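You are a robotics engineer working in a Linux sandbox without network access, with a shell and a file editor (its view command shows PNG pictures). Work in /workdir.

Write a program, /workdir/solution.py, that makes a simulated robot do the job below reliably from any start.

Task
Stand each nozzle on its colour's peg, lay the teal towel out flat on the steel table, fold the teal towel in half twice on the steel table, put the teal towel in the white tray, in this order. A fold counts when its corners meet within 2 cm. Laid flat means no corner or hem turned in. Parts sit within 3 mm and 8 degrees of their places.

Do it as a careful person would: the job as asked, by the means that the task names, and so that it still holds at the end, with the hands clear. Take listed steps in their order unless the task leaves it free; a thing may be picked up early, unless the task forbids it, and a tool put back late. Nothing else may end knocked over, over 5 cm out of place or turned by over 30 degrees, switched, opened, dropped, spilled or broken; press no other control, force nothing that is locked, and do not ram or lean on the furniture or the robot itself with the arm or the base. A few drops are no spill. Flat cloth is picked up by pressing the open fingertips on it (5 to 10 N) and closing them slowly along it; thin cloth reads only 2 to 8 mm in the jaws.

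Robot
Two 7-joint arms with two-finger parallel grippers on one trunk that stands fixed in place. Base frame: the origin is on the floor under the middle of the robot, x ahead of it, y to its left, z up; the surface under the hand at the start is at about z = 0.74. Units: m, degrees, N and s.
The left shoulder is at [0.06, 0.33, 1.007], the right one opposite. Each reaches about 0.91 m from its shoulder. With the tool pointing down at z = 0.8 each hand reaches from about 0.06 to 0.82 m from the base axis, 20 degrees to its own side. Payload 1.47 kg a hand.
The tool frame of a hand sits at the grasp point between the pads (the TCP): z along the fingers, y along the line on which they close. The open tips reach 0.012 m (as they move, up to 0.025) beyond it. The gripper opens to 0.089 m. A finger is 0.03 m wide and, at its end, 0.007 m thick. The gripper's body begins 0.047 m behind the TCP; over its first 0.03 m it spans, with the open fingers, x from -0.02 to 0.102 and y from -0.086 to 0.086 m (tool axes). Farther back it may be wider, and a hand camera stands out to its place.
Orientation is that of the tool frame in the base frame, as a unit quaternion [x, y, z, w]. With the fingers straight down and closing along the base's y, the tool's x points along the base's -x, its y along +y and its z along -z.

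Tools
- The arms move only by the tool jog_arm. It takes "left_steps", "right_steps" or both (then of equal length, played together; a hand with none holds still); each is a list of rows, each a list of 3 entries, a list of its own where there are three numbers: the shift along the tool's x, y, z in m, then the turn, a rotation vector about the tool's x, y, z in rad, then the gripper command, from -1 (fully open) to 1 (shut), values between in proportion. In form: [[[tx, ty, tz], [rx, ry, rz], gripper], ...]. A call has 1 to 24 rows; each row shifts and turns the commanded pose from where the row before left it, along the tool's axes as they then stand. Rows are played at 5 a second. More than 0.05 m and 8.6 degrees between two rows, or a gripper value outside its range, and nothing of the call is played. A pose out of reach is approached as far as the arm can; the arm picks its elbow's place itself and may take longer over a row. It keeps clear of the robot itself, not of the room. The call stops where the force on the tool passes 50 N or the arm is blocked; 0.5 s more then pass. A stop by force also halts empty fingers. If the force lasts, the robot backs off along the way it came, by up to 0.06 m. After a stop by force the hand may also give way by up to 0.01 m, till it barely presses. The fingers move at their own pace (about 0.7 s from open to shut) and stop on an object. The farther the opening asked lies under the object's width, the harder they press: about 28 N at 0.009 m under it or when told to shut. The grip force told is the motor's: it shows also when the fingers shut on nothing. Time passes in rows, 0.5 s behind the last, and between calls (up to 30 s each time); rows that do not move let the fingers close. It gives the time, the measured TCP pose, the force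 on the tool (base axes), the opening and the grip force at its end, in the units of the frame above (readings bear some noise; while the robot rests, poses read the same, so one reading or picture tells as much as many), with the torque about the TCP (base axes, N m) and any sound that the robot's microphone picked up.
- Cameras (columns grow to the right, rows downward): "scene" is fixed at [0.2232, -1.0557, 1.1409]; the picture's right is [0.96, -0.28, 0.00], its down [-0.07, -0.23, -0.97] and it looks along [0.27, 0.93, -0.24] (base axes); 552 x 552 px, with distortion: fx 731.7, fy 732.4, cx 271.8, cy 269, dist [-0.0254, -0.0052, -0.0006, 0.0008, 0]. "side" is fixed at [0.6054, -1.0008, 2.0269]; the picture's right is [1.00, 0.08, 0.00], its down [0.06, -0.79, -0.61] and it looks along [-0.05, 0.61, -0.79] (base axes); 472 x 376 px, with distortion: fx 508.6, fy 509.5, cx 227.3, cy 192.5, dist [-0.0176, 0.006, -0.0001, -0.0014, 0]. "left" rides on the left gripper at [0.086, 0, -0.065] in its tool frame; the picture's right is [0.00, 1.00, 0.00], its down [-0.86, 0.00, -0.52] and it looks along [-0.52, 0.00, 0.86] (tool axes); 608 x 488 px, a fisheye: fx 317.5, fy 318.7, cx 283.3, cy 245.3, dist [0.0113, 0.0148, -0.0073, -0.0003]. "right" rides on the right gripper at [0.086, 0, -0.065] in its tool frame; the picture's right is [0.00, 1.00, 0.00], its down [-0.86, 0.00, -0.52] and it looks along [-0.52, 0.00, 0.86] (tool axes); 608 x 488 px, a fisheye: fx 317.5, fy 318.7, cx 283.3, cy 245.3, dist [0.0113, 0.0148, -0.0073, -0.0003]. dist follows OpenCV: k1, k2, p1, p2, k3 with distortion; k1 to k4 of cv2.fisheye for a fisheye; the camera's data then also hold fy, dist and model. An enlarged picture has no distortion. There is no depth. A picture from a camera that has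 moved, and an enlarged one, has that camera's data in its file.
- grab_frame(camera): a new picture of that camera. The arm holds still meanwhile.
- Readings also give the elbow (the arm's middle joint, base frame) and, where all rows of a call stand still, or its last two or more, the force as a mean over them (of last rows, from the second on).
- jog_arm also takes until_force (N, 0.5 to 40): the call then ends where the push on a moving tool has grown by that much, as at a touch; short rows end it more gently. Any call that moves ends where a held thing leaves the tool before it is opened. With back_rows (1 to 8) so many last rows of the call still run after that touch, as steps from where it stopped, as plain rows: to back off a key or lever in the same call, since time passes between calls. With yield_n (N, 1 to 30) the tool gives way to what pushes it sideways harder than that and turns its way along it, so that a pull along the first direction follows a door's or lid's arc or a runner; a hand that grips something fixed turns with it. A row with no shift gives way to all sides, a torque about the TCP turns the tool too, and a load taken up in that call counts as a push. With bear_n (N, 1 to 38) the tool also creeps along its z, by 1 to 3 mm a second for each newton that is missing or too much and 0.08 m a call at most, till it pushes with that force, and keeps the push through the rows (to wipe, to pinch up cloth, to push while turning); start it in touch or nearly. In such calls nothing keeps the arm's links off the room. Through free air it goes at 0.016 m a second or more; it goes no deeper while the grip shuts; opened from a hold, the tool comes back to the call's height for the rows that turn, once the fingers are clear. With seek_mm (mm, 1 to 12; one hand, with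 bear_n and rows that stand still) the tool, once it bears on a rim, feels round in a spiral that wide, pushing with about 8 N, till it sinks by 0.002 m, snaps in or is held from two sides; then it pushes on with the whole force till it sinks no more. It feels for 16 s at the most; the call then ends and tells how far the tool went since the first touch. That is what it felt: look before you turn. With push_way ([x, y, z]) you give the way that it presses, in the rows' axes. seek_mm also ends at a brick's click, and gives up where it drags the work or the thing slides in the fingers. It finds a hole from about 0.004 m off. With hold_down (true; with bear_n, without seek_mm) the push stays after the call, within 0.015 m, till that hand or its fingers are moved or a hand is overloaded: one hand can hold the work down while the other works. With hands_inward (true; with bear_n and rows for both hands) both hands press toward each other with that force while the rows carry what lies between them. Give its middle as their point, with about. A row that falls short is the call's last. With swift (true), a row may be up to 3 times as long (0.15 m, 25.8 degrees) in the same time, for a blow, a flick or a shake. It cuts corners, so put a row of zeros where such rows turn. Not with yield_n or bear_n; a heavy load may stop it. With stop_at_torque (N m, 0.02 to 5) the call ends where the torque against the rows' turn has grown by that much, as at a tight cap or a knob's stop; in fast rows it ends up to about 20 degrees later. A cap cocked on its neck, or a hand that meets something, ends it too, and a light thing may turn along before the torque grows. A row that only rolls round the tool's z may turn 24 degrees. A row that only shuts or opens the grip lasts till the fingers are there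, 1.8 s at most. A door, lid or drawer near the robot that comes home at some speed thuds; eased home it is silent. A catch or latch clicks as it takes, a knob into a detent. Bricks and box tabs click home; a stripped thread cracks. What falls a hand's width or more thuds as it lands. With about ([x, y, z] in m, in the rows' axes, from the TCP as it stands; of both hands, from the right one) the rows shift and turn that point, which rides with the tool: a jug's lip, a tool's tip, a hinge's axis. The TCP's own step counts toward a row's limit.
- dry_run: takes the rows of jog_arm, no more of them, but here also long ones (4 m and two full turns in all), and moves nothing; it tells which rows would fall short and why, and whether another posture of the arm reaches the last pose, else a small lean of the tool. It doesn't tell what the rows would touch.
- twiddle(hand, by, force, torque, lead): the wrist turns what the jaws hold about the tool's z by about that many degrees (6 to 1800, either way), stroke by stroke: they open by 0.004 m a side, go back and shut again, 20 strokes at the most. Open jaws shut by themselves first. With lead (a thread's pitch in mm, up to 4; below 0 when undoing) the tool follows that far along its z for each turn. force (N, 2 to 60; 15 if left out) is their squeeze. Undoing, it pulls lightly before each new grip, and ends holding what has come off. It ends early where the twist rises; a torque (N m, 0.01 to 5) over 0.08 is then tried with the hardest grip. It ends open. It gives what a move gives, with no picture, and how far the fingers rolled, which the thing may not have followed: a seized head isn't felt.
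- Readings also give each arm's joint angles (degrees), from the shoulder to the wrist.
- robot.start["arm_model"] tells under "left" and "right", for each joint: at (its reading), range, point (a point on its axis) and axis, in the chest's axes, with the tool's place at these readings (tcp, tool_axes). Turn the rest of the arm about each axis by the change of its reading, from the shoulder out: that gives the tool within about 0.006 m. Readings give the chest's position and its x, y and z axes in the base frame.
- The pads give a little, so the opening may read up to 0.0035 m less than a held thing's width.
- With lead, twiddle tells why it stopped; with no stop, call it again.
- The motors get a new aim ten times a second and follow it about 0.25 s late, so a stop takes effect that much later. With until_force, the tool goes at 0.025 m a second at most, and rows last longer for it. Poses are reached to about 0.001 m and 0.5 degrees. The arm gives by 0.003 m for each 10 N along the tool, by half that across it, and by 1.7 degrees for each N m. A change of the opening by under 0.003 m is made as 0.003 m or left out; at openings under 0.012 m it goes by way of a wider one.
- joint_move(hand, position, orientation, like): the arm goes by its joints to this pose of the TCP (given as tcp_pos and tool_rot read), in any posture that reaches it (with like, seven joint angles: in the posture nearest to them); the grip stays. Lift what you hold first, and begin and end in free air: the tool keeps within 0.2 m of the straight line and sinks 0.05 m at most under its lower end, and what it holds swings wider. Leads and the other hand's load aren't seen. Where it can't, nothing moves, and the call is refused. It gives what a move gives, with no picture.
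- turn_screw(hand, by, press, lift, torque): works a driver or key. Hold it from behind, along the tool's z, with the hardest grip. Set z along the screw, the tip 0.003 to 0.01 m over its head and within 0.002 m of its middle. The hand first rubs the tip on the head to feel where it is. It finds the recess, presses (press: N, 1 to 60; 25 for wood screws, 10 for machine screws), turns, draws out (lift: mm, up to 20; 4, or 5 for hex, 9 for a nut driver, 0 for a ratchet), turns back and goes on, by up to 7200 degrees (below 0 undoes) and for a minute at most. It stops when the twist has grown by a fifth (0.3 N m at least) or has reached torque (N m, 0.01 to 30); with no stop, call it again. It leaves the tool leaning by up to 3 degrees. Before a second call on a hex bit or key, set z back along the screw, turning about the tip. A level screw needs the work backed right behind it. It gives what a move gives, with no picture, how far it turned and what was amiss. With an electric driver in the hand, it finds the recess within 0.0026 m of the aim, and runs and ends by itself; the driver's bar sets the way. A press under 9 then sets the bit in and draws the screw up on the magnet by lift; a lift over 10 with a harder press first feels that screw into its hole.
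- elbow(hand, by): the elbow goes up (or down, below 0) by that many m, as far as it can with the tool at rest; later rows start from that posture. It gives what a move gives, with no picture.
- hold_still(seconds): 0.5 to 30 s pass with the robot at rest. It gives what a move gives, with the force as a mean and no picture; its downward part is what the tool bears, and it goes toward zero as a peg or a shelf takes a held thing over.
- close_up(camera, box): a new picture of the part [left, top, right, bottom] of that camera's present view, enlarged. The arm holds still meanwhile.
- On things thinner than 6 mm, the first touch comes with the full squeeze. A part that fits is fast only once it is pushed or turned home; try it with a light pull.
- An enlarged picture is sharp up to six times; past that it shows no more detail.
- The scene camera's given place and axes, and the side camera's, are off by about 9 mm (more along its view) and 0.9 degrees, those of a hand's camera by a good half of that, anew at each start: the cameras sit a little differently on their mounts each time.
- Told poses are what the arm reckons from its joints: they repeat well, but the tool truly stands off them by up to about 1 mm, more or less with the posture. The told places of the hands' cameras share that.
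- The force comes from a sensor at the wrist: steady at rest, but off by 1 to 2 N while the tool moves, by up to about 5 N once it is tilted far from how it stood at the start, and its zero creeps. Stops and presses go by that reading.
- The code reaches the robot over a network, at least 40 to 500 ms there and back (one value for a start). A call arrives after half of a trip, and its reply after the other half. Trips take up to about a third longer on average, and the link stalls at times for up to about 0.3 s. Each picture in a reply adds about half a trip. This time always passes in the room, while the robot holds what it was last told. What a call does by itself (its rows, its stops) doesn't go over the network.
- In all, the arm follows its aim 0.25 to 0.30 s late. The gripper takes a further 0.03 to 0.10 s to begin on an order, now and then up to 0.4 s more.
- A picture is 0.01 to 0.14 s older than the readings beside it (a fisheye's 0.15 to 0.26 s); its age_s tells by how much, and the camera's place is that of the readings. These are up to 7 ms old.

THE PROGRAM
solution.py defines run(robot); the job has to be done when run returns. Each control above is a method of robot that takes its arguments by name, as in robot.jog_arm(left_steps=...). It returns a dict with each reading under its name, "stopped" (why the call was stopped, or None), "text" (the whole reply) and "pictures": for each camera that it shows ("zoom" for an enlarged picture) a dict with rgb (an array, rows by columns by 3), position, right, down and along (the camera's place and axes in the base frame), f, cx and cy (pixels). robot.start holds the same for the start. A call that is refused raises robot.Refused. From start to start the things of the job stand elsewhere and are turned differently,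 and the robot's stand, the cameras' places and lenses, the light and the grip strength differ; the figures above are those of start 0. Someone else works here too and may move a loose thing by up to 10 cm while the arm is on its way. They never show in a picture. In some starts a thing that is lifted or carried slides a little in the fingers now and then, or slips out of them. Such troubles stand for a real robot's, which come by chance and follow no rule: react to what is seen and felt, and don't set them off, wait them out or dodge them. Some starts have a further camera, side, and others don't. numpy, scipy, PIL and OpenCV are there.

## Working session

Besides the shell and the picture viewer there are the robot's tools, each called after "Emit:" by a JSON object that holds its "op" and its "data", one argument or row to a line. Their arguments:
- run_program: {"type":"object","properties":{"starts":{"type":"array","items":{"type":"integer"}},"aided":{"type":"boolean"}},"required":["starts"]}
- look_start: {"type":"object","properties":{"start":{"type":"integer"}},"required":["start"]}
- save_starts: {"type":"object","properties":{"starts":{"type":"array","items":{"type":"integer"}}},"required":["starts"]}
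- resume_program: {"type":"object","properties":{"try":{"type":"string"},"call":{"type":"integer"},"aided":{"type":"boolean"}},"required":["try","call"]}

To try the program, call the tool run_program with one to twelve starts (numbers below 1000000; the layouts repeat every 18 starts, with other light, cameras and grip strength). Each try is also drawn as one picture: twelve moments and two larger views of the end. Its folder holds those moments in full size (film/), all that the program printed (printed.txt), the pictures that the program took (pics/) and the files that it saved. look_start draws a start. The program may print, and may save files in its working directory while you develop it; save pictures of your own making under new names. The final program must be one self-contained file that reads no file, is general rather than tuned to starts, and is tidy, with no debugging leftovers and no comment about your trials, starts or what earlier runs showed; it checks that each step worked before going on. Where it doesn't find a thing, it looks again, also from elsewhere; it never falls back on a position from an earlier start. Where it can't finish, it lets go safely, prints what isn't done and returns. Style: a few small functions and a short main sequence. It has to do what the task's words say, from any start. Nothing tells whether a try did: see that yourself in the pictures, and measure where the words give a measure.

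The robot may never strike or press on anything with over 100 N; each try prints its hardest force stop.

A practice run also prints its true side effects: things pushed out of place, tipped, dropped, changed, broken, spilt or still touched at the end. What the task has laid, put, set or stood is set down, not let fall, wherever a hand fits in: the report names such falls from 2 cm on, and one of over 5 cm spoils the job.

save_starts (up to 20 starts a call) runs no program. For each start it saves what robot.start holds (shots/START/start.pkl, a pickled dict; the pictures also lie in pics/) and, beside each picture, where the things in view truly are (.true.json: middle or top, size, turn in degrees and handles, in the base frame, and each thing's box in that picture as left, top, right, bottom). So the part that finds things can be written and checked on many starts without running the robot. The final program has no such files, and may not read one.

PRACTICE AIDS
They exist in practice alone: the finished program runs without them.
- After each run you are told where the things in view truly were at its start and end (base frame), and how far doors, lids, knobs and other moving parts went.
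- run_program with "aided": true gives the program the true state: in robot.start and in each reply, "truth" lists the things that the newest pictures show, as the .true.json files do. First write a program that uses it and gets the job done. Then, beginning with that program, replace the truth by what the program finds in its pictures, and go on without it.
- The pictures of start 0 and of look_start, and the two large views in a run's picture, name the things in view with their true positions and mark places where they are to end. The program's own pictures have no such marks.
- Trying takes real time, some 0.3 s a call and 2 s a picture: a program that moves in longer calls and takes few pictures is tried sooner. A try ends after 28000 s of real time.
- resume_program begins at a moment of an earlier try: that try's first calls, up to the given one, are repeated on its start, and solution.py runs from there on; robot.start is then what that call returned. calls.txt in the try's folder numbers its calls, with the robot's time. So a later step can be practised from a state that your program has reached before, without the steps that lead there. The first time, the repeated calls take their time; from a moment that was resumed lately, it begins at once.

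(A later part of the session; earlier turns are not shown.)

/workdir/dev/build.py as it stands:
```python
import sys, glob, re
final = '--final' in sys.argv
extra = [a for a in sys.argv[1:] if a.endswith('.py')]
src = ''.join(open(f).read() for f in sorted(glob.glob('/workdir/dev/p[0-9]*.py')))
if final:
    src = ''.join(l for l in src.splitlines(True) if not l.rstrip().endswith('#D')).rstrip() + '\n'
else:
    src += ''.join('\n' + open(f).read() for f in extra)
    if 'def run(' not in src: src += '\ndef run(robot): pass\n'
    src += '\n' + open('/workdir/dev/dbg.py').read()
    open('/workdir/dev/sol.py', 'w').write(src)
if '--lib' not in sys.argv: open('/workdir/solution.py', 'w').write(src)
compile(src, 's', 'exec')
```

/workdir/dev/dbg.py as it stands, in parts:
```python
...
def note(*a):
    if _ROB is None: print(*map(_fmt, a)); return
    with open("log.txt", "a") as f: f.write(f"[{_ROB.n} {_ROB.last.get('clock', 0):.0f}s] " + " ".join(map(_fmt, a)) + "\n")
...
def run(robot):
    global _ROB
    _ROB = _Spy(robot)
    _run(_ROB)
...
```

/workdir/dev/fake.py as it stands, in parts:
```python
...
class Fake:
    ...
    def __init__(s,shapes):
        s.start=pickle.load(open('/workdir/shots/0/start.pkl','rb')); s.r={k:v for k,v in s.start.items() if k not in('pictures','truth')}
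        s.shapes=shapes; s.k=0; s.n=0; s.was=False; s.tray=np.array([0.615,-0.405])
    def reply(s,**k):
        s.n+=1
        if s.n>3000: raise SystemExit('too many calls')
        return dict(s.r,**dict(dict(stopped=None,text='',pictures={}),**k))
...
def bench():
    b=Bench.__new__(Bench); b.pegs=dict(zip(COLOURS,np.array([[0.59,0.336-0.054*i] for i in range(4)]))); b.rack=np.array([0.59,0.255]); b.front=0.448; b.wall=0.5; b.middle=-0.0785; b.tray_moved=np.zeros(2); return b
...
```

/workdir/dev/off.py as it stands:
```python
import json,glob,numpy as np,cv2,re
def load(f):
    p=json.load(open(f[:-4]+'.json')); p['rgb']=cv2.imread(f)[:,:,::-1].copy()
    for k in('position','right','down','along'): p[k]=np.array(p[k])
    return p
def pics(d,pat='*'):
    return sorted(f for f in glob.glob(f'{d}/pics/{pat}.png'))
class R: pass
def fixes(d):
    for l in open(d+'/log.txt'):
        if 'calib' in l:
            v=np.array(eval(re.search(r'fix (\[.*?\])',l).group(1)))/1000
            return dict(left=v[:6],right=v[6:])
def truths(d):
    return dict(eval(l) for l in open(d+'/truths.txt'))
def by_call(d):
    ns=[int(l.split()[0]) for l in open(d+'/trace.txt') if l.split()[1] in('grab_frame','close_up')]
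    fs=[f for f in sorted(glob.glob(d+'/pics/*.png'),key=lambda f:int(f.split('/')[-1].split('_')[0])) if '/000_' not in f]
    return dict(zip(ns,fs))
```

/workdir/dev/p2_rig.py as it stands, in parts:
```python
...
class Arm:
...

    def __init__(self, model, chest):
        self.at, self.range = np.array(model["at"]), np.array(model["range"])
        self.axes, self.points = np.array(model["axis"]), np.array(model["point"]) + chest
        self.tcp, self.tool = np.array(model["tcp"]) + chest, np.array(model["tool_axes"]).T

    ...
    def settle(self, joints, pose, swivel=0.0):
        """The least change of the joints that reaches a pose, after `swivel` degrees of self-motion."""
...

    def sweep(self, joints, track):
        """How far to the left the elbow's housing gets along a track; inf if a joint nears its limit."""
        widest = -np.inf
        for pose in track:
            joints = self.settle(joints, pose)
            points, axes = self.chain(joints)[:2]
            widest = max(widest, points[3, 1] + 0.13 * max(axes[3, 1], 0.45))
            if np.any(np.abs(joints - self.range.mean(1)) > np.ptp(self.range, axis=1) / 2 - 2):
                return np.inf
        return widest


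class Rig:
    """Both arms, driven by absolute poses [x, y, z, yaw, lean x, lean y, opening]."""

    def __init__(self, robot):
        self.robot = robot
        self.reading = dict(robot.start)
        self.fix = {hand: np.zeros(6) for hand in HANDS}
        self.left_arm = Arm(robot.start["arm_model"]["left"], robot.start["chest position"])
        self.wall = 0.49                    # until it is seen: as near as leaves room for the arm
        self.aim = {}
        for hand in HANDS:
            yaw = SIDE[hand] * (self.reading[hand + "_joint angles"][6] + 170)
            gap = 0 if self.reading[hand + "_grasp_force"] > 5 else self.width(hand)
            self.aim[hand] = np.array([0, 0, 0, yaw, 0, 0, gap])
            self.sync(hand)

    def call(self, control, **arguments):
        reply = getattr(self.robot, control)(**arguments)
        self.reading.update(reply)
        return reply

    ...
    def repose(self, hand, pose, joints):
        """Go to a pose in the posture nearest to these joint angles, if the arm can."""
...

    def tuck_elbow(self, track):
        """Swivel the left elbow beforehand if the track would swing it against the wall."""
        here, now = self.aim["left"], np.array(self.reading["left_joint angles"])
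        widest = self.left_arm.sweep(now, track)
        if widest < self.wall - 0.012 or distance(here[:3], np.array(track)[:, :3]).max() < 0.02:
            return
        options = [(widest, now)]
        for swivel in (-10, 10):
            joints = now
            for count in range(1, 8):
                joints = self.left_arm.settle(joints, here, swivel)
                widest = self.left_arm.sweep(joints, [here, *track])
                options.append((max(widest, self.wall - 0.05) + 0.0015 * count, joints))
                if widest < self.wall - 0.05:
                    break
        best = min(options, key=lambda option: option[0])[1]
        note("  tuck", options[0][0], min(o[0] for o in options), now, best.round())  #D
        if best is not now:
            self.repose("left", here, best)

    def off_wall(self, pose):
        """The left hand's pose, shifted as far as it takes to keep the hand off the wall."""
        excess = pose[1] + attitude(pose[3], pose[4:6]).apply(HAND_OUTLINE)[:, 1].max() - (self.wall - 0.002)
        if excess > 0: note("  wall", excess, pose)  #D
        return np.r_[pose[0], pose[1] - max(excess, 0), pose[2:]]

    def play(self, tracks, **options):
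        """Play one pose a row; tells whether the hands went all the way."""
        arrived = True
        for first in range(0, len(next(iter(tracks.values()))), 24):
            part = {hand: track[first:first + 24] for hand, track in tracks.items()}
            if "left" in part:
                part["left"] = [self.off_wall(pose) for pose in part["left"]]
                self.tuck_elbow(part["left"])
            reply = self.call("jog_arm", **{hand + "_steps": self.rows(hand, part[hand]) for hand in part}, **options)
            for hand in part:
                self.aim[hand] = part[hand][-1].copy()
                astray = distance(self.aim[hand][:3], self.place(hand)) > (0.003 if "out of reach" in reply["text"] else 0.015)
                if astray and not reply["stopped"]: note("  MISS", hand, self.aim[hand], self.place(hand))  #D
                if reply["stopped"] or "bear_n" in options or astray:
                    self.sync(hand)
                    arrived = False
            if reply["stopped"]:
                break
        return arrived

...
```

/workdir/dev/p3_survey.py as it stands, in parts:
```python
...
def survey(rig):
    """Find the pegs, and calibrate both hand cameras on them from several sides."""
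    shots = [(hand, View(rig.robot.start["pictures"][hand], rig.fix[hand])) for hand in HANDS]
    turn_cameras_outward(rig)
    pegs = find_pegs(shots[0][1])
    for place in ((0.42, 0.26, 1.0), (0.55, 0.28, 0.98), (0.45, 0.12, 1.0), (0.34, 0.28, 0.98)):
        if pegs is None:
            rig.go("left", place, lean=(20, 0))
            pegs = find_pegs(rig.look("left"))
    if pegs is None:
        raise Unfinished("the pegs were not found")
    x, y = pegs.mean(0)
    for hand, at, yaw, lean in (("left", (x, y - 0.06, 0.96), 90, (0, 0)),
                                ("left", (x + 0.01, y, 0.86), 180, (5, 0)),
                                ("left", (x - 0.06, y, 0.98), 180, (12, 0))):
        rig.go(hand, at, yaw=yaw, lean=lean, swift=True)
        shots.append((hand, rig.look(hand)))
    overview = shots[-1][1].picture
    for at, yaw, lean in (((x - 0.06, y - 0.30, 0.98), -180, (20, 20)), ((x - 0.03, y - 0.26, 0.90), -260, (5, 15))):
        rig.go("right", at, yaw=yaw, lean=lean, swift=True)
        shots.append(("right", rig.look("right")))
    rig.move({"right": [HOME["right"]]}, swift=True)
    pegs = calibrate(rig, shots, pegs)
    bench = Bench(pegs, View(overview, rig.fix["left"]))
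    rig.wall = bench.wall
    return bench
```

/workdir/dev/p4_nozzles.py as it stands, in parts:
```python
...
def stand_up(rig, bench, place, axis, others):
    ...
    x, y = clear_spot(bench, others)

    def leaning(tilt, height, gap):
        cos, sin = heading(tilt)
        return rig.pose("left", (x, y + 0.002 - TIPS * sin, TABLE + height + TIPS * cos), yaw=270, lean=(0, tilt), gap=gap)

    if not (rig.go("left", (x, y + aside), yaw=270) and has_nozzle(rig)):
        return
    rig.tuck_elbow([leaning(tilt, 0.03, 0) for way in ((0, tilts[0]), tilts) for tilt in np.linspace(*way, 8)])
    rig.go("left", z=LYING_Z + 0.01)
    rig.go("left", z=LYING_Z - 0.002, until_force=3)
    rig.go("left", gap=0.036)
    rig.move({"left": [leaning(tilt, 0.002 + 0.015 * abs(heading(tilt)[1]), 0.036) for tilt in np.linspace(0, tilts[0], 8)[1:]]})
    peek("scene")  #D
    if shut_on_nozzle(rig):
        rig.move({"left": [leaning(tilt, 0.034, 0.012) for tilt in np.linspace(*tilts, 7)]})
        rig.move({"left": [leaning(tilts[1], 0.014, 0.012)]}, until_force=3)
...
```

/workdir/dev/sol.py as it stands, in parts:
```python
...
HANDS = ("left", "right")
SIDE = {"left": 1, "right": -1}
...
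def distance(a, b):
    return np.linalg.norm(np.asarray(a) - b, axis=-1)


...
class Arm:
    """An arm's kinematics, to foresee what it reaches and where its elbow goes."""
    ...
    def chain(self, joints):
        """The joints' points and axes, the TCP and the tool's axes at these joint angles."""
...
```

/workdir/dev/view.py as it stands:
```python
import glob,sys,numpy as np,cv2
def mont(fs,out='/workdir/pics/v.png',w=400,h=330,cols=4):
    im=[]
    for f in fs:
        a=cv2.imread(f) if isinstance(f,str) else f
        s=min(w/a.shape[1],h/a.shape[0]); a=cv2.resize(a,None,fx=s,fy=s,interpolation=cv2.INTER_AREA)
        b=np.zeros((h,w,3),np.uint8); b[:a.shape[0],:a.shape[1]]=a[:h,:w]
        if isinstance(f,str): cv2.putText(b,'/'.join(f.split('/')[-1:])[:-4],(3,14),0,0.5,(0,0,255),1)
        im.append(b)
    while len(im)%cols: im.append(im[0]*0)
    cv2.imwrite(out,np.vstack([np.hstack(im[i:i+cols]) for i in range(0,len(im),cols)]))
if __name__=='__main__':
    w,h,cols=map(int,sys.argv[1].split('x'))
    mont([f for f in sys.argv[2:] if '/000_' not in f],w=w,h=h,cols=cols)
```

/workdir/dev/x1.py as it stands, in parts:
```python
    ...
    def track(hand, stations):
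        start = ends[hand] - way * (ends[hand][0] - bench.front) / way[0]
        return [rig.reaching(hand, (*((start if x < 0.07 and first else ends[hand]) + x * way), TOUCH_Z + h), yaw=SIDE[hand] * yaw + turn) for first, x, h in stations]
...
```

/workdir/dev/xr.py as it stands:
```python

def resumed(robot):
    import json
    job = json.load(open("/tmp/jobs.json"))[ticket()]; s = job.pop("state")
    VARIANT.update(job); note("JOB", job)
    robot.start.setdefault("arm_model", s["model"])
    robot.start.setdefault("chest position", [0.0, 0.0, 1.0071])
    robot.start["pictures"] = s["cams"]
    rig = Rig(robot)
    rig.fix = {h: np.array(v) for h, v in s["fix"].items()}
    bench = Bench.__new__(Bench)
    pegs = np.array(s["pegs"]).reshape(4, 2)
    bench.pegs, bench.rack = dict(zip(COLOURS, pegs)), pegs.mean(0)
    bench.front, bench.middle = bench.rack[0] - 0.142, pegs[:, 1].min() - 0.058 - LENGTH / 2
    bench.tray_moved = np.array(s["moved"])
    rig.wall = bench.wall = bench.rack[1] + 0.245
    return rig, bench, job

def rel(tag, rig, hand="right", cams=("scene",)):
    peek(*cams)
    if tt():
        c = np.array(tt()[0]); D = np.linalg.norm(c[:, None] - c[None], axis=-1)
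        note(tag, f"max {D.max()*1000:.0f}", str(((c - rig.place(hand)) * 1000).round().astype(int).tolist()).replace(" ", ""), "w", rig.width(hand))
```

```bash
cd /workdir/runs; python - <<'E'
import re,glob,numpy as np
for l in open('040_start90/trace.txt'):
    m=re.search(r'l:(\[.*?\]) F(\[.*?\]) g\S+ e(\[.*?\]) q(\[.*?\])',l); n=int(l.split()[0])
    if m and 104<n<156:
        p,F,e,q=map(eval,m.groups()); print(n,l.split()[1][:5],np.round(p,2),np.round(e,2),np.round(q).astype(int))
print()
for d in sorted(glob.glob('0[234]*')):
    Q={'l':[],'r':[]}; lean=0
    for l in open(d+'/trace.txt'):
        lean+='leant' in l
        for h in 'lr':
            m=re.search(h+r':(\[.*?\]) F(\[.*?\]) g\S+ e(\[.*?\]) q(\[.*?\])',l)
            if m and int(l.split()[0])>3: Q[h].append(eval(m.group(4))[:3]+eval(m.group(3)))
    if len(Q['l'])>40: print(d,lean,*[f"{h}: q1 {np.array(q)[:,0].min():.0f}..{np.array(q)[:,0].max():.0f} q3 {np.array(q)[:,2].min():.0f}..{np.array(q)[:,2].max():.0f} ey {np.array(q)[:,4].min():.2f}..{np.array(q)[:,4].max():.2f} ez {np.array(q)[:,5].min():.2f} |" for h,q in Q.items()])
E
```

```text
105 jog_a [0.56 0.03 1.09] [0.24 0.28 1.24] [  4  30  43  63 -20  94  86]
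106 jog_a [0.56 0.13 1.1 ] [0.19 0.32 1.27] [-14  18  45  78 -12  89  75]
107 jog_a [0.4  0.12 0.9 ] [0.05 0.29 1.3 ] [-17 -11  48 137  10  51  68]
108 jog_a [0.68 0.12 0.8 ] [0.32 0.31 1.15] [ -3  53  33  74 -30  62  79]
109 jog_a [0.7  0.12 0.77] [0.33 0.31 1.13] [ -1  58  32  68 -30  62  78]
110 jog_a [0.7  0.12 0.77] [0.33 0.31 1.13] [ -1  58  32  69 -30  62  78]
111 jog_a [0.7  0.12 0.86] [0.32 0.31 1.15] [ -2  52  35  65 -29  71  77]
112 jog_a [0.54 0.07 1.05] [0.08 0.29 1.3 ] [-35  -6  61 114   4  48  25]
115 jog_a [0.68 0.11 0.85] [0.32 0.32 1.15] [ -7  52  44  70 -35  71  14]
118 jog_a [0.68 0.11 0.79] [0.33 0.33 1.13] [ -7  58  42  73 -39  64  16]
119 jog_a [0.68 0.11 0.77] [0.33 0.33 1.12] [ -6  59  41  73 -40  62  16]
120 jog_a [0.67 0.09 0.77] [0.33 0.32 1.13] [ -5  59  41  74 -40  61  18]
121 jog_a [0.67 0.09 0.78] [0.33 0.32 1.13] [ -5  57  41  74 -39  63  18]
122 jog_a [0.68 0.11 0.77] [0.34 0.33 1.12] [ -6  60  42  73 -40  62  16]
123 jog_a [0.68 0.11 0.77] [0.34 0.33 1.12] [ -6  60  42  73 -40  62  16]
124 jog_a [0.68 0.11 0.86] [0.32 0.32 1.16] [ -7  52  44  70 -35  71  14]
125 jog_a [0.54 0.07 1.05] [0.08 0.29 1.3 ] [-37  -6  63 113   4  48  25]
128 jog_a [0.38 0.29 1.08] [-0.04  0.24  1.27] [-31 -35  27 126  15  87 -10]
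135 jog_a [0.38 0.29 1.08] [-0.04  0.24  1.27] [-31 -35  27 126  15  87 -10]
136 jog_a [0.38 0.29 1.08] [-0.04  0.24  1.27] [-31 -35  27 126  15  87 -10]
142 jog_a [0.49 0.04 1.02] [0.03 0.22 1.28] [-46 -22  77 117  13  51  26]
144 jog_a [ 0.69 -0.09  0.86] [0.23 0.1  1.08] [-117  -69  126   53   31   57   46]
146 jog_a [ 0.69 -0.09  0.78] [0.23 0.09 1.05] [-117  -75  128   55   34   51   46]
147 jog_a [ 0.69 -0.09  0.77] [0.23 0.09 1.05] [-118  -76  130   55   32   48   48]
148 jog_a [ 0.69 -0.09  0.77] [0.23 0.09 1.05] [-118  -75  130   55   32   48   48]
149 jog_a [ 0.69 -0.09  0.78] [0.23 0.09 1.06] [-118  -74  130   55   32   50   47]
150 jog_a [ 0.69 -0.09  0.85] [0.23 0.1  1.08] [-117  -69  127   55   31   55   46]
151 jog_a [0.56 0.03 1.1 ] [0.18 0.17 1.23] [-113  -36  117   62   32   98   59]
152 jog_a [0.56 0.12 1.1 ] [0.16 0.2  1.26] [-109  -27  112   76   25   93   52]
153 jog_a [0.42 0.1  1.09] [0.11 0.39 1.29] [-83  20 128 107 -17  85  92]
154 joint [0.42 0.1  1.09] [0.07 0.35 1.3 ] [-126   11  162  108   -5   82   81]
155 jog_a [0.68 0.11 0.8 ] [0.28 0.19 1.15] [-141  -53  150   73   27   61   50]

025_start54 2 l: q1 -26..132 q3 -125..42 ey 0.04..0.37 ez 1.05 | r: q1 20..32 q3 -10..6 ey -0.35..-0.25 ez 1.26 |
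025_start55 0 l: q1 -12..45 q3 -16..42 ey 0.22..0.34 ez 1.07 | r: q1 -11..37 q3 -17..17 ey -0.35..-0.18 ez 1.08 |
025_start56 0 l: q1 -138..21 q3 -8..136 ey 0.09..0.38 ez 1.08 | r: q1 -142..32 q3 1..143 ey -0.48..-0.13 ez 1.08 |
025_start57 0 l: q1 -125..21 q3 -8..132 ey 0.06..0.34 ez 1.06 | r: q1 -13..60 q3 -41..21 ey -0.43..-0.20 ez 1.17 |
025_start58 0 l: q1 -129..32 q3 -6..133 ey 0.05..0.35 ez 1.04 | r: q1 -140..24 q3 -2..136 ey -0.41..-0.09 ez 1.10 |
025_start59 0 l: q1 -134..17 q3 -6..124 ey 0.04..0.34 ez 1.04 | r: q1 -156..54 q3 -39..156 ey -0.54..-0.10 ez 1.12 |
025_start60 0 l: q1 -130..33 q3 -16..137 ey 0.11..0.35 ez 1.09 | r: q1 18..147 q3 -138..-10 ey -0.50..-0.20 ez 1.12 |
025_start61 0 l: q1 -138..28 q3 -7..149 ey 0.09..0.43 ez 1.12 | r: q1 -135..18 q3 -6..130 ey -0.37..-0.05 ez 1.04 |
025_start62 0 l: q1 -25..30 q3 -32..33 ey 0.27..0.39 ez 1.28 | r: q1 5..20 q3 5..21 ey -0.33..-0.27 ez 1.28 |
025_start63 0 l: q1 -134..-12 q3 22..140 ey 0.03..0.35 ez 1.01 | r: q1 -138..20 q3 1..148 ey -0.55..-0.05 ez 1.05 |
025_start64 0 l: q1 -135..44 q3 -5..132 ey 0.04..0.35 ez 1.07 | r: q1 -136..38 q3 -14..128 ey -0.40..-0.04 ez 1.01 |
025_start71 0 l: q1 -149..-63 q3 38..127 ey 0.04..0.25 ez 1.03 | r: q1 0..45 q3 -17..22 ey -0.35..-0.21 ez 1.08 |
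026_start54 0 l: q1 -6..31 q3 -5..30 ey 0.17..0.34 ez 1.08 | r: q1 -31..36 q3 -17..28 ey -0.43..-0.18 ez 1.13 |
026_start57 4 l: q1 -134..27 q3 -8..143 ey 0.08..0.39 ez 1.09 | r: q1 10..65 q3 -52..-4 ey -0.48..-0.14 ez 1.16 |
026_start58 0 l: q1 -134..27 q3 -7..135 ey 0.07..0.34 ez 1.07 | r: q1 -137..25 q3 -2..134 ey -0.41..-0.06 ez 1.03 |
026_start60 0 l: q1 -120..25 q3 -21..133 ey 0.07..0.35 ez 1.05 | r: q1 4..60 q3 -42..5 ey -0.42..-0.20 ez 1.20 |
026_start61 0 l: q1 -116..32 q3 -8..125 ey 0.04..0.39 ez 1.05 | r: q1 -126..28 q3 -6..142 ey -0.53..-0.17 ez 1.18 |
026_start62 0 l: q1 -119..52 q3 -37..131 ey 0.07..0.38 ez 1.10 | r: q1 -125..28 q3 2..132 ey -0.40..-0.06 ez 1.09 |
026_start63 0 l: q1 -134..-13 q3 20..128 ey 0.05..0.34 ez 1.10 | r: q1 -146..20 q3 1..159 ey -0.51..-0.07 ez 1.12 |
026_start64 1 l: q1 -135..-1 q3 20..155 ey 0.06..0.40 ez 1.11 | r: q1 -136..38 q3 -14..128 ey -0.42..-0.04 ez 1.05 |
026_start65 0 l: q1 -21..42 q3 -18..33 ey 0.20..0.38 ez 1.08 | r: q1 -39..36 q3 -12..39 ey -0.44..-0.17 ez 1.10 |
026_start66 0 l: q1 -124..26 q3 -10..135 ey 0.08..0.35 ez 1.05 | r: q1 -137..38 q3 -23..136 ey -0.41..-0.11 ez 1.10 |
026_start67 0 l: q1 -23..19 q3 2..44 ey 0.22..0.38 ez 1.08 | r: q1 -25..40 q3 -8..22 ey -0.40..-0.16 ez 1.10 |
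026_start71 0 l: q1 -152..23 q3 9..144 ey 0.14..0.45 ez 1.06 | r: q1 -19..36 q3 -1..46 ey -0.35..-0.16 ez 1.07 |
039_start72 0 l: q1 -15..49 q3 -20..34 ey 0.17..0.35 ez 0.94 | r: q1 3..60 q3 -47..-9 ey -0.40..-0.20 ez 1.13 |
039_start73 3 l: q1 -146..23 q3 -13..162 ey 0.09..0.38 ez 1.06 | r: q1 -148..47 q3 -22..134 ey -0.41..-0.07 ez 1.08 |
039_start74 0 l: q1 -143..14 q3 4..159 ey 0.14..0.47 ez 1.11 | r: q1 -125..32 q3 2..136 ey -0.49..-0.17 ez 1.14 |
039_start75 0 l: q1 -127..26 q3 -6..134 ey 0.08..0.34 ez 1.09 | r: q1 11..49 q3 -36..-1 ey -0.39..-0.23 ez 1.19 |
039_start76 0 l: q1 -10..25 q3 -4..35 ey 0.20..0.35 ez 1.10 | r: q1 -119..24 q3 -2..133 ey -0.57..-0.25 ez 1.12 |
039_start77 3 l: q1 -105..22 q3 -14..130 ey 0.13..0.35 ez 1.14 | r: q1 -120..28 q3 -10..138 ey -0.57..-0.16 ez 1.11 |
039_start78 0 l: q1 -27..42 q3 -4..31 ey 0.19..0.35 ez 1.10 | r: q1 -150..30 q3 -12..134 ey -0.41..-0.05 ez 1.07 |
039_start79 0 l: q1 -121..-12 q3 19..136 ey 0.04..0.37 ez 1.07 | r: q1 -134..19 q3 -5..144 ey -0.51..-0.04 ez 1.06 |
039_start80 0 l: q1 -124..54 q3 -39..132 ey 0.07..0.36 ez 1.12 | r: q1 -127..33 q3 -4..140 ey -0.51..-0.13 ez 1.14 |
039_start81 0 l: q1 -113..17 q3 -4..132 ey 0.05..0.35 ez 1.09 | r: q1 -123..22 q3 0..147 ey -0.55..-0.06 ez 1.02 |
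039_start82 1 l: q1 -123..13 q3 6..156 ey 0.07..0.40 ez 1.15 | r: q1 -123..19 q3 0..130 ey -0.42..-0.09 ez 1.15 |
039_start89 0 l: q1 -156..20 q3 -5..147 ey 0.11..0.44 ez 1.06 | r: q1 -149..33 q3 6..137 ey -0.37..-0.20 ez 1.07 |
040_start100 0 l: q1 -106..-11 q3 20..129 ey 0.05..0.30 ez 1.08 | r: q1 -110..53 q3 -39..122 ey -0.45..-0.17 ez 1.15 |
040_start101 0 l: q1 -24..31 q3 -14..38 ey 0.19..0.38 ez 1.08 | r: q1 4..42 q3 -18..19 ey -0.35..-0.22 ez 1.09 |
040_start102 0 l: q1 -128..18 q3 15..135 ey 0.11..0.37 ez 1.08 | r: q1 -49..30 q3 -14..70 ey -0.38..-0.25 ez 1.20 |
040_start103 0 l: q1 -24..29 q3 -17..37 ey 0.19..0.38 ez 1.09 | r: q1 -11..34 q3 -4..30 ey -0.34..-0.23 ez 1.16 |
040_start105 0 l: q1 -26..28 q3 -15..39 ey 0.20..0.38 ez 1.09 | r: q1 -14..41 q3 -13..43 ey -0.35..-0.22 ez 1.10 |
040_start106 0 l: q1 -126..21 q3 -6..135 ey 0.09..0.35 ez 1.08 | r: q1 5..43 q3 -22..7 ey -0.38..-0.24 ez 1.21 |
040_start90 3 l: q1 -142..24 q3 -12..165 ey 0.09..0.39 ez 1.05 | r: q1 -32..41 q3 -26..47 ey -0.38..-0.23 ez 1.16 |
040_start92 0 l: q1 -143..14 q3 11..149 ey 0.08..0.46 ez 1.08 | r: q1 -131..34 q3 1..142 ey -0.46..-0.13 ez 1.09 |
040_start93 0 l: q1 -122..18 q3 16..135 ey 0.07..0.35 ez 1.07 | r: q1 -137..33 q3 -11..135 ey -0.47..-0.19 ez 1.17 |
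040_start94 3 l: q1 -135..19 q3 16..136 ey 0.07..0.41 ez 1.07 | r: q1 -128..33 q3 -14..135 ey -0.49..-0.16 ez 1.16 |
040_start95 0 l: q1 -117..12 q3 14..133 ey 0.09..0.36 ez 1.11 | r: q1 -133..19 q3 0..156 ey -0.50..-0.08 ez 1.14 |
040_start99 0 l: q1 -108..-1 q3 15..132 ey 0.06..0.31 ez 1.12 | r: q1 -120..24 q3 -2..129 ey -0.41..-0.07 ez 1.12 |
```

```bash
cd /workdir/runs; grep -H "leant" 0[234]*/trace.txt | python -c "
import sys,re
for l in sys.stdin:
    print(l.split(':')[0][:-10], l.split(':')[1].split()[0], re.findall(r'the (\w+ \w+ leant on[^|]*)',l)[:1], re.findall(r'([lr]):(\[.*?\]) F\S+ g\S+ e(\[.*?\]) q(\[.*?\])',l))
" | cut -c1-330; python - <<'E'
import pickle,numpy as np
st=pickle.load(open('/workdir/shots/0/start.pkl','rb'))
for h in('left','right'):
    print(h); 
    for k,v in st['arm_model'][h].items(): print(' ',k,np.round(np.array(v),3).tolist())
E
```

```text
025_start54 123 ['left forearm leant on something, up to 19 N '] [('l', '[0.5177,0.267,0.9245]', '[0.0979,0.3728,1.2991]', '[72.6,-9.5,-68.3,131.1,6.3,44.9,37.8]')]
025_start54 125 ['left forearm leant on something, up to 21 N '] [('l', '[0.5177,0.2677,0.9241]', '[0.0951,0.3361,1.303]', '[26.5,-3.7,-23.4,131.0,16.6,46.0,30.2]')]
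026_start57 153 ['left forearm leant on something, up to 44 N '] [('l', '[0.4966,0.0724,1.0369]', '[0.1121,0.3922,1.2931]', '[-83.5,18.6,121.5,120.9,-27.5,51.7,50.5]'), ('r', '[0.4974,-0.2334,1.0386]', '[0.0391,-0.4452,1.281]', '[61.6,-29.6,-43.2,131.6,-24.7,51.9,30.9]')]
026_start57 156 ['left forearm leant on something, up to 14 N '] [('r', '[0.3809,-0.4478,1.0793]', '[-0.034,-0.485,1.243]', '[46.9,-44.2,-44.6,121.7,-29.1,92.6,10.0]')]
026_start57 232 ['left forearm leant on something, up to 36 N '] [('l', '[0.4979,0.0697,1.0384]', '[0.1131,0.392,1.293]', '[-82.6,18.7,120.9,120.7,-27.8,51.3,48.4]'), ('r', '[0.4912,-0.23,1.0494]', '[0.0089,-0.39,1.2939]', '[36.1,-24.4,-21.3,132.5,-8.1,49.6,18.8]')]
026_start57 235 ['left forearm leant on something, up to 13 N '] [('l', '[0.4456,0.0662,0.8547]', '[0.094,0.209,1.2768]', '[-83.7,-18.9,115.8,125.7,23.0,48.4,19.4]'), ('r', '[0.4405,-0.228,0.8556]', '[0.0911,-0.332,1.303]', '[37.4,-4.8,-22.5,142.1,-2.5,42.4,14.9]')]
026_start64 246 ['left forearm leant on something, up to 29 N '] [('l', '[0.3202,0.0549,1.0944]', '[0.0679,0.3969,1.297]', '[-102.1,21.6,155.3,115.2,-9.5,84.5,55.8]'), ('r', '[0.3214,-0.2273,1.0951]', '[-0.071,-0.1481,1.203]', '[-46.3,-56.8,36.3,126.7,30.7,101.9,-17.3]')]
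039_start73 286 ['left forearm leant on something, up to 39 N '] [('l', '[0.4831,0.1478,1.0602]', '[0.0539,0.3731,1.301]', '[-128.6,16.5,155.4,121.3,-9.4,59.7,30.3]')]
039_start73 295 ['left forearm leant on something, up to 65 N '] [('l', '[0.4701,0.166,1.0624]', '[0.038,0.372,1.3011]', '[-137.3,18.3,162.0,122.5,-7.4,62.6,27.5]')]
039_start73 413 ['left forearm leant on something, up to 34 N '] [('l', '[0.4903,0.1863,1.0405]', '[0.0711,0.38,1.3]', '[-118.5,15.4,141.1,119.3,-10.6,64.5,26.6]'), ('r', '[0.4911,-0.2497,1.0433]', '[0.0579,-0.1312,1.2277]', '[-76.1,-46.0,62.0,117.4,44.9,83.5,-24.4]')]
039_start77 231 ['right forearm leant on something, up to 39 N '] [('r', '[0.4081,-0.4152,0.9943]', '[0.016,-0.5699,1.1781]', '[-110.9,60.1,122.9,130.9,-47.7,91.5,-60.4]')]
039_start77 232 ['right forearm leant on something, up to 15 N '] [('r', '[0.3758,-0.4197,0.9936]', '[-0.0149,-0.573,1.1621]', '[-116.5,64.5,127.3,136.0,-47.3,93.9,-60.4]')]
039_start77 233 ['right forearm leant on something, up to 9 N '] [('r', '[0.5939,-0.4285,0.7817]', '[0.2038,-0.567,1.115]', '[-69.4,65.8,75.7,105.7,-69.5,71.1,-60.2]')]
039_start82 163 ['left forearm leant on something, up to 61 N '] [('l', '[0.3025,0.0462,1.0916]', '[0.0701,0.4001,1.2962]', '[-99.3,22.4,155.6,116.3,-9.8,84.7,58.3]'), ('r', '[0.3046,-0.2222,1.0951]', '[-0.099,-0.1849,1.2131]', '[-34.8,-54.6,32.1,128.9,26.1,99.4,-10.1]')]
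040_start90 153 ['left forearm leant on something, up to 218 N '] [('l', '[0.4177,0.1005,1.0938]', '[0.11,0.3928,1.294]', '[-83.2,19.7,127.5,107.2,-17.2,85.1,91.5]'), ('r', '[0.4221,-0.2657,1.0957]', '[-0.004,-0.2572,1.289]', '[-32.0,-26.8,32.1,117.0,14.0,85.6,-123.9]')]
040_start90 163 ['left forearm leant on something, up to 71 N '] [('l', '[0.4821,0.1489,1.0578]', '[0.056,0.374,1.301]', '[-126.8,16.3,153.9,120.9,-10.2,60.7,31.0]')]
040_start90 172 ['left forearm leant on something, up to 245 N '] [('l', '[0.4623,0.1818,1.0616]', '[0.035,0.3711,1.3009]', '[-140.0,18.5,163.5,122.0,-7.6,66.3,26.3]')]
040_start94 171 ['left forearm leant on something, up to 31 N '] [('l', '[0.3766,0.0688,1.0961]', '[0.129,0.4111,1.285]', '[-72.7,25.5,126.7,108.6,-20.2,87.4,57.8]'), ('r', '[0.3763,-0.2258,1.0963]', '[-0.0449,-0.2679,1.279]', '[-19.2,-32.8,26.9,121.8,13.9,87.6,3.0]')]
040_start94 172 ['left forearm leant on something, up to 39 N '] [('l', '[0.3771,0.0712,1.0997]', '[0.122,0.41,1.2871]', '[-75.9,24.7,129.1,108.7,-19.5,87.2,56.9]')]
040_start94 173 ['left forearm leant on something, up to 11 N '] [('l', '[0.6494,0.0683,0.7965]', '[0.2431,0.138,1.1428]', '[-125.5,-55.6,133.8,78.1,41.8,63.7,2.5]'), ('r', '[0.6491,-0.2262,0.7934]', '[0.2841,-0.3582,1.2009]', '[-13.4,40.2,28.4,94.9,-23.0,50.9,23.8]')]
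left
  at [24.17, -20.43, -4.53, 128.89, -1.66, 71.51, -159.61]
  range [[-175.0, 175.0], [-116.0, 118.0], [-175.0, 175.0], [-3.0, 181.0], [-175.0, 175.0], [-95.0, 178.0], [-175.0, 175.0]]
  point [[0.06, 0.33, 0.0], [0.06, 0.33, 0.0], [-0.033, 0.372, 0.275], [0.013, 0.356, 0.293], [0.341, 0.236, 0.258], [0.341, 0.236, 0.258], [0.412, 0.209, 0.161]]
  axis [[0.0, 0.0, -1.0], [0.41, 0.912, 0.0], [0.318, -0.143, -0.937], [0.341, 0.94, -0.028], [-0.888, 0.331, 0.317], [0.349, 0.937, -0.0], [0.0, 0.0, 1.0]]Traceback (most recent call last):
    return bound(*args, **kwds)
numpy._core._exceptions._UFuncOutputCastingError: Cannot cast ufunc 'multiply' output from dtype('float64') to dtype('bool') with casting rule 'same_kind'

During handling of the above exception, another exception occurred:

Traceback (most recent call last):
  File "<stdin>", line 5, in <module>
numpy._core._exceptions._UFuncOutputCastingError: Cannot cast ufunc 'multiply' output from dtype('float64') to dtype('bool') with casting rule 'same_kind'
```

```bash
cd /workdir/dev; python build.py --lib; cat > t29.py <<'E'
import re,glob,numpy as np,pickle,sys
from sol import *
from scipy.spatial.transform import Slerp
st=pickle.load(open('/workdir/shots/0/start.pkl','rb'))
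arms={h[0]:Arm(st['arm_model'][h],st['chest position']) for h in HANDS}
def calls(pat):
    for d in sorted(glob.glob('/workdir/runs/'+pat)):
        last={}
        for l in open(d+'/trace.txt'):
            for h in 'lr':
                m=re.search(' '+h+r':(\[.*?\]) F(\[.*?\]) g\S+ e(\[.*?\]) q(\[.*?\])',l)
                if m:
                    q=np.array(eval(m.group(4)))
                    if h in last and l.split()[1]=='jog_arm': yield d[-11:],int(l.split()[0]),h,last[h],q,int(re.search(r'steps:(\d+)',l).group(1)),'swift' in l
                    last[h]=q
def sim(a,q0,q1,W,n=12):
    _,_,p0,R0=a.chain(q0); _,_,p1,R1=a.chain(q1); S=Slerp([0,1],Rotation.from_matrix([R0,R1])); q=q0
    for s in np.linspace(0,1,n+1)[1:]:
        goal=S(s).as_matrix(); p=p0+s*(p1-p0)
        for _ in range(2):
            points,axes,tcp,tool=a.chain(q); J=np.c_[np.cross(axes,tcp-points),axes].T
            e=np.r_[p-tcp,Rotation.from_matrix(goal@tool.T).as_rotvec()]
            q=q+np.degrees(W*np.linalg.lstsq(J*W,e,rcond=1e-3)[0])
    return q
if __name__=='__main__':
    C=[c for c in calls('039*') if c[6] and 0.12<np.linalg.norm(arms[c[2]].chain(c[3])[2]-arms[c[2]].chain(c[4])[2]) and abs(c[3][6]-c[4][6])<120]
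    print(len(C))
    out=[]
    for d,n,h,q0,q1,rows,sw in C[::2]:
        q=sim(arms[h],q0,q1,np.ones(7)); e=arms[h].chain(q)[0][3]-arms[h].chain(q1)[0][3]
        out.append((abs(q0[2]),np.abs(q-q1).max(),np.linalg.norm(e),(q-q1)[2]*np.sign(q0[2])))
    o=np.array(out)
    for lo,hi in((0,20),(20,40),(40,60),(60,80),(80,110),(110,180)):
        k=o[(o[:,0]>=lo)&(o[:,0]<hi)]
        if len(k): print(lo,hi,len(k),'joint err',np.percentile(k[:,1],[50,90,100]).round(1),'elbow mm',(np.percentile(k[:,2],[50,90,100])*1000).round(),'bias',np.median(k[:,3]).round(1))
E
python t29.py
```

```text
830
0 20 157 joint err [0.4 3.1 7.2] elbow mm [ 1.  5. 14.] bias 0.1
20 40 105 joint err [  1.5   4.  106.5] elbow mm [  3.  11. 500.] bias 0.4
40 60 62 joint err [  1.1   5.3 147.8] elbow mm [  3.  14. 330.] bias 0.1
60 80 18 joint err [1.6 3.6 4.4] elbow mm [ 5. 12. 21.] bias 1.0
80 110 29 joint err [1.5 2.1 4.1] elbow mm [ 5. 11. 13.] bias -0.1
110 180 44 joint err [ 1.3  7.5 42.2] elbow mm [ 5. 18. 80.] bias -0.2
```

```bash
cd /workdir/dev; cat fake.py
```

```text
"""A kinematic stand-in for the robot, to catch coding errors before a slow run."""
import pickle,sys,os,numpy as np,cv2
from scipy.spatial.transform import Rotation as R
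import sol
from sol import *
import time; time.sleep=lambda s:None
class Fake:
    class Refused(Exception): pass
    def __init__(s,shapes):
        s.start=pickle.load(open('/workdir/shots/0/start.pkl','rb')); s.r={k:v for k,v in s.start.items() if k not in('pictures','truth')}
        s.shapes=shapes; s.k=0; s.n=0; s.was=False; s.tray=np.array([0.615,-0.405])
    def reply(s,**k):
        s.n+=1
        if s.n>3000: raise SystemExit('too many calls')
        return dict(s.r,**dict(dict(stopped=None,text='',pictures={}),**k))
    def jog_arm(s,**k):
        stopped=None
        for h in HANDS:
            rows=k.get(h+'_steps',[]); assert len(rows)<=24
            p=np.array(s.r[h+'_tcp_pos']); q=R.from_quat(s.r[h+'_tool_rot'])
            for t,w,g in rows:
                m=3 if k.get('swift') else 1
                assert np.linalg.norm(t)<=0.05*m and np.degrees(np.linalg.norm(w))<=8.6*m,(t,w)
                p=p+q.apply(t); q=q*R.from_rotvec(w); old=s.r[h+'_grip_width']; s.r[h+'_grip_width']=max((1-g)/2*OPEN,0.0035)
                if old<0.004 and s.r[h+'_grip_width']>0.004: s.was=True
                if k.get('until_force')==2.5 and abs(p[1]+0.06)>s.span/2: stopped='force'; break
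            if rows and p[2]<TOUCH_Z and 'until_force' in k: p[2]=TOUCH_Z+0.002; stopped='force'
            s.r[h+'_tcp_pos']=p.tolist(); s.r[h+'_tool_rot']=q.as_quat().tolist()
        return s.reply(stopped=stopped)
    span=0.43
    def __getattr__(s,name): return lambda **k:s.reply()
    def grab_frame(s,camera):
        if camera=='scene': return s.reply()
        if s.was: s.k=min(s.k+1,len(s.shapes)-1); s.was=False
        p=dict(s.start['pictures'][camera]); q=R.from_quat(s.r[camera+'_tool_rot'])
        p.update(position=np.array(s.r[camera+'_tcp_pos'])+q.apply([0.086,0,-0.065]),right=q.apply([0,1,0]),down=q.apply([-0.857,0,-0.515]),along=q.apply([-0.515,0,0.857]))
        v=View(p,np.zeros(6)); h,w=p['rgb'].shape[:2]; px=np.stack(np.meshgrid(np.arange(w),np.arange(h)),-1)
        g=v.on_plane(px,TABLE+0.002); im=np.full((h,w,3),170,np.uint8)
        top=np.zeros((1200,1600),np.uint8); cv2.fillPoly(top,[((np.array(s.shapes[s.k])+[0,0.8])*1000)[:,::-1].astype(np.int32)],1)
        g2=v.on_plane(px,RIM_Z); im[abs((abs(g2-s.tray)-TRAY/2).max(-1))<0.002]=230
        im[cv2.remap(top,((g[...,1]+0.8)*1000).astype(np.float32),(g[...,0]*1000).astype(np.float32),cv2.INTER_NEAREST)>0]=(20,110,108)
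        p['rgb']=im
        return s.reply(pictures={camera:p})
class B: pass
def bench():
    b=Bench.__new__(Bench); b.pegs=dict(zip(COLOURS,np.array([[0.59,0.336-0.054*i] for i in range(4)]))); b.rack=np.array([0.59,0.255]); b.front=0.448; b.wall=0.5; b.middle=-0.0785; b.tray_moved=np.zeros(2); return b
def rect(x0,x1,y0,y1): return [(x0,y0),(x1,y0),(x1,y1),(x0,y1)]
heap=[(0.55,-0.1),(0.62,-0.16),(0.7,-0.1),(0.7,0.02),(0.6,0.05)]
tri=[(0.72,0.16),(0.72,-0.28),(0.51,-0.14)]
flat=rect(0.48,0.752,-0.256,0.134); strip=rect(0.48,0.618,-0.258,0.136); packet=rect(0.47,0.671,-0.24,-0.10); intray=rect(0.515,0.72,-0.477,-0.333)
if __name__=='__main__':
    os.makedirs('/tmp/f',exist_ok=True); os.chdir('/tmp/f'); open('log.txt','w')
    sol.survey=lambda rig:(turn_cameras_outward(rig),bench())[1]; sol.place_nozzles=lambda *a:[]; sol.Rig.tuck_elbow=lambda *a:None
    sol.run(Fake(eval(sys.argv[1])))
    os.system("grep -v -e changed -e press -e lifted log.txt | cut -c1-130 | tail -%s"%(sys.argv[2] if len(sys.argv)>2 else 30))
```

```bash
cd /workdir/dev; cp -r p*.py dbg.py old4/ 2>/dev/null; python - <<'E'
import re
s=open('p2_rig.py').read()
a=s.index('    def sweep('); b=s.index('class Rig:')
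s=s[:a]+'''    def strains(self, joints, track):
        """How near the arm has come to trouble at each pose of a track; above 0 is too near.

        Trouble is no room for the elbow, a joint at its limit, or an upper arm twisted so far that the shoulder spins round.
        """
        strains = []
        for pose in track:
            joints = self.settle(joints, pose)
            points, axes = self.chain(joints)[:2]
            housing = self.side * points[3, 1] + 0.13 * max(self.side * axes[3, 1], 0.45)
            beyond = np.abs(joints - self.range.mean(1)) - np.ptp(self.range, axis=1) / 2
            strains.append(max((housing + 0.014 - self.room) / 0.04, (abs(joints[2]) - 52) / 25, (beyond.max() + 2) / 2))
        return np.minimum(np.maximum.accumulate(strains), 3)

    def best_swivel(self, joints, here, track):
        """The postures through which to swivel the elbow before a track, and the strains on it after that."""
        options = [([joints], self.strains(joints, track))]
        for swivel in (-10, 10) if options[0][1][-1] > 0 else ():
            postures, strains = options[0]
            while len(postures) < 9 and strains[-1] > -0.7:
                postures = [*postures, self.settle(postures[-1], here, swivel)]
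                strains = self.strains(postures[-1], [here, *track])[1:]
                options.append((postures, strains))
        return min(options, key=lambda option: max(option[1][-1], -0.7) + 3 * np.mean(option[1] > 0) + 0.04 * len(option[0]))


'''+s[b:]
s=s.replace('''    def __init__(self, model, chest):
''','''    def __init__(self, model, chest, side):
        self.side = side
        self.room = 0.49 if side > 0 else 0.53      # out to its side; the wall on the left is seen later
''')
s=s.replace('''        self.left_arm = Arm(robot.start["arm_model"]["left"], robot.start["chest position"])
        self.wall = 0.49                    # until it is seen: as near as leaves room for the arm
''','''        self.arms = {hand: Arm(robot.start["arm_model"][hand], robot.start["chest position"], SIDE[hand]) for hand in HANDS}
''')
a=s.index('    def tuck_elbow('); b=s.index('    def off_wall(')
s=s[:a]+'''    def ease(self, hand, track):
        """Swivel the elbow if a track would strain the arm; gives how many of its poses to play before doing so again."""
        here = self.aim[hand]
        if distance(here[:3], np.array(track)[:, :3]).max() < 0.025 and abs(track[-1][3] - here[3]) < 30:
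            return len(track)
        postures, strains = self.arms[hand].best_swivel(np.array(self.reading[hand + "_joint angles"]), here, track)
        if len(postures) > 1 or strains[-1] > 0: note("  ease", hand, postures[0].round(), postures[-1].round(), strains[[0, -1]], int(np.sum(strains <= 0)), len(track))  #D
        for joints in postures[:0:-3][::-1]:
            self.repose(hand, here, joints)
        easy = np.sum(strains <= 0)
        return easy - 1 if 3 < easy < len(track) else len(track)

'''+s[b:]
s=s.replace("(self.wall - 0.002)",'(self.arms["left"].room - 0.002)')
a=s.index('        arrived = True\n'); b=s.index('            reply = self.call("jog_arm"')
s=s[:a]+'''        tracks = {hand: [self.off_wall(pose) if hand == "left" else pose for pose in track] for hand, track in tracks.items()}
        arrived = True
        while all(tracks.values()):
            count = min([self.ease(hand, track[:24]) for hand, track in tracks.items()])
            part = {hand: track[:count] for hand, track in tracks.items()}
            tracks = {hand: track[count:] for hand, track in tracks.items()}
'''+s[b:]
open('p2_rig.py','w').write(s)
s=open('p3_survey.py').read().replace("rig.wall = bench.wall",'rig.arms["left"].room = bench.wall'); open('p3_survey.py','w').write(s)
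s=open('p4_nozzles.py').read().replace("rig.tuck_elbow(",'rig.ease("left", '); open('p4_nozzles.py','w').write(s)
s=open('xr.py').read().replace("rig.wall =",'rig.arms["left"].room ='); open('xr.py','w').write(s)
s=open('t29.py').read().replace("st['chest position'])","st['chest position'],SIDE[h])"); open('t29.py','w').write(s)

s=open('fake.py').read()
s=s.replace("s.shapes=shapes;","s.arms={h:Arm(s.start['arm_model'][h],s.start['chest position'],SIDE[h]) for h in HANDS}; s.stat={h:[] for h in HANDS}; s.dev=[]\n        s.shapes=shapes;")
s=s.replace("                if old<0.004","                s.ik(h,p,q)\n                if old<0.004")
s=s.replace("    span=0.43\n","""    span=0.43
    def ik(s,h,p,q):
        a=s.arms[h]; j=np.array(s.r[h+'_joint angles'])
        for _ in range(4):
            points,axes,tcp,tool=a.chain(j); J=np.c_[np.cross(axes,tcp-points),axes].T
            j=j+np.degrees(np.linalg.lstsq(J,np.r_[p-tcp,R.from_matrix(q.as_matrix()@tool.T).as_rotvec()],rcond=1e-2)[0])
        s.r[h+'_joint angles']=j.tolist(); s.stat[h].append((SIDE[h]*points[3,1]+0.13*max(SIDE[h]*axes[3,1],.45),abs(j[2]),abs(j[0]),abs(j[6])))
    def joint_move(s,hand,position,orientation,like):
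        mid=(np.array(like)+s.r[hand+'_joint angles'])/2; s.dev.append(round(1000*np.linalg.norm(s.arms[hand].chain(mid)[2]-position)))
        s.r[hand+'_joint angles']=like; s.r[hand+'_tcp_pos']=position; s.r[hand+'_tool_rot']=orientation; s.ik(hand,np.array(position),R.from_quat(orientation)); return s.reply()
""")
s=s.replace("; sol.Rig.tuck_elbow=lambda *a:None","")
s=s.replace("    sol.run(Fake(eval(sys.argv[1])))","    F=Fake(eval(sys.argv[1])); sol.run(F); print({h:np.max(v,0).round(3) for h,v in F.stat.items()},'reposes',F.dev,'calls',F.n)")
open('fake.py','w').write(s)
E
grep -n "wall" p*.py | grep -v "bench.wall" | cut -c1-160; python build.py --lib && python fake.py "[heap,heap,tri,tri,heap,heap,heap,tri,tri,flat,strip,packet,intray]" 0; grep ease /tmp/f/log.txt | cut -c1-150
```

```text
p0_head.py:21:WALL_GAP = 0.015                # at least this much lies between the table's left edge and the wall
p2_rig.py:34:        self.room = 0.49 if side > 0 else 0.53      # out to its side; the wall on the left is seen later
p2_rig.py:172:    def off_wall(self, pose):
p2_rig.py:173:        """The left hand's pose, shifted as far as it takes to keep the hand off the wall."""
p2_rig.py:175:        if excess > 0: note("  wall", excess, pose)  #D
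p2_rig.py:180:        tracks = {hand: [self.off_wall(pose) if hand == "left" else pose for pose in track] for hand, track in tracks.items()}
p3_survey.py:57:    """The fixed things: the pegs, the table's front edge and the wall along its left edge."""
p3_survey.py:63:        self.wall = self.rack[1] + table_edge(view, self.rack + [0, 0.06], np.array([0, 1])) + 0.06 + WALL_GAP
p4_nozzles.py:7:ELBOW_IN = (15, 12, -12, 130, 5, 40, 5)     # joint angles of the left arm, well away from the wall
p4_nozzles.py:52:    """The hand's (room, yaw, lean) that reaches a nozzle and keeps off its neighbours, the rack and the wall."""
Done.
{'left': array([  0.473,  48.541,  43.701, 140.708]), 'right': array([  0.492,  50.954,  75.709, 140.685])} reposes [2, 4, 5, 4, 0, 1, 2, 0, 3, 2, 6] calls 270
[56 0s]   ease left [21.0,28.0,36.0,56.0,-21.0,63.0,7.0] [44.0,24.0,-1.0,57.0,1.0,61.0,-3.0] [-1.8978,-1.1605] 18 18
[89 0s]   ease right [50.0,37.0,-28.0,102.0,23.0,47.0,-140.0] [34.0,33.0,-10.0,103.0,8.0,44.0,-130.0] [-1.6518,-0.9384] 24 24
[93 0s]   ease right [63.0,24.0,-40.0,56.0,20.0,76.0,129.0] [49.0,21.0,-17.0,57.0,8.0,74.0,134.0] [-1.2538,-0.9324] 18 18
[127 0s]   ease right [54.0,22.0,-24.0,56.0,12.0,74.0,78.0] [49.0,21.0,-17.0,57.0,8.0,74.0,79.0] [-1.2531,-0.9312] 18 18
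[131 0s]   ease left [-17.0,-32.0,17.0,126.0,9.0,85.0,-3.0] [-2.0,-31.0,7.0,126.0,3.0,84.0,3.0] [-0.6743,-0.6225] 7 7
[148 0s]   ease left [-1.0,50.0,29.0,66.0,-24.0,69.0,73.0] [7.0,48.0,16.0,67.0,-13.0,67.0,67.0] [-1.3374,-0.8342] 6 6
[181 0s]   ease right [76.0,14.0,-51.0,87.0,15.0,67.0,25.0] [51.0,10.0,-22.0,88.0,7.0,66.0,30.0] [-1.1997,-0.8836] 14 14
[185 0s]   ease right [57.0,23.0,-30.0,56.0,14.0,75.0,132.0] [47.0,21.0,-15.0,57.0,7.0,74.0,135.0] [-1.3528,-1.189] 18 18
[205 0s]   ease left [-3.0,51.0,33.0,66.0,-27.0,70.0,74.0] [9.0,47.0,13.0,67.0,-10.0,67.0,66.0] [-1.4656,-1.0047] 6 6cut: write error: Broken pipe
```

```bash
cd /workdir/dev; python t24.py 040_start102:97,113 040_start103:106,122 040_start105:117,133 039_start79:223,239 039_start81:172,188 039_start72:226,242 039_start76:169,185 039_start78:255,271; python sm.py '040_start10[23]' v | tail -12 | cut -c1-200
```

```text
146:FOLD2 0.29  166 129 | 39 5 | 127 168 z[-16,1,1,-20]  | [0.268,0.16] blunt  THIN[0.]
158:FOLD2 0.29  165 130 | 37 5 | 129 166 z[-16,1,1,-20]  | [0.271,0.159] blunt  THIN[0.]
170:FOLD2 0.28  157 124 | 36 12 | 123 158 z[-37,1,1,-43]  | [0.247,0.161] blunt  THIN[0.002]
182:FOLD2 0.27  157 123 | 39 8 | 120 160 z[-41,1,1,-45]  | [0.243,0.159] blunt 
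== 040_start103 {tuck:0 inset:0.032 limit:700 seed:6}
30: 0.32 firstR[1,0.006] w2.4 h.445 s.45 >L[3,.006] w3.5 T0.413
63: 0.59 FLIP [[3,.039],[0,.035]] w2.4/2.4 T0.301
82: 0.71 PL1LR
90: 0.82  271 179 | 394 356 | 456 410 z[1,1,1,15] err 3:93^15 0:7^1 2:66^1 1:3^1 | [0.388,0.268] blunt [54,10,69,6] PL1L
98: 0.93  269 262 | 391 327 | 461 430 z[1,1,1,6] err 3:35^6 0:4^1 2:11^1 1:7^1 | [0.387,0.274] blunt [36,9,0,8] PL1L
106: 0.98  271 275 | 389 388 | 468 481 z[1,1,1,9] err 3:4^9 0:1^1 2:4^1 1:7^1 | [0.393,0.275] blunt [0,7,1,6] w2.4/2.4
122:FOLD1 0.52  5 7 | 393 395 | 390 398 z[1,2,2,1]  | [0.392,0.14] blunt  w3.3 THIN[0.0033]
```

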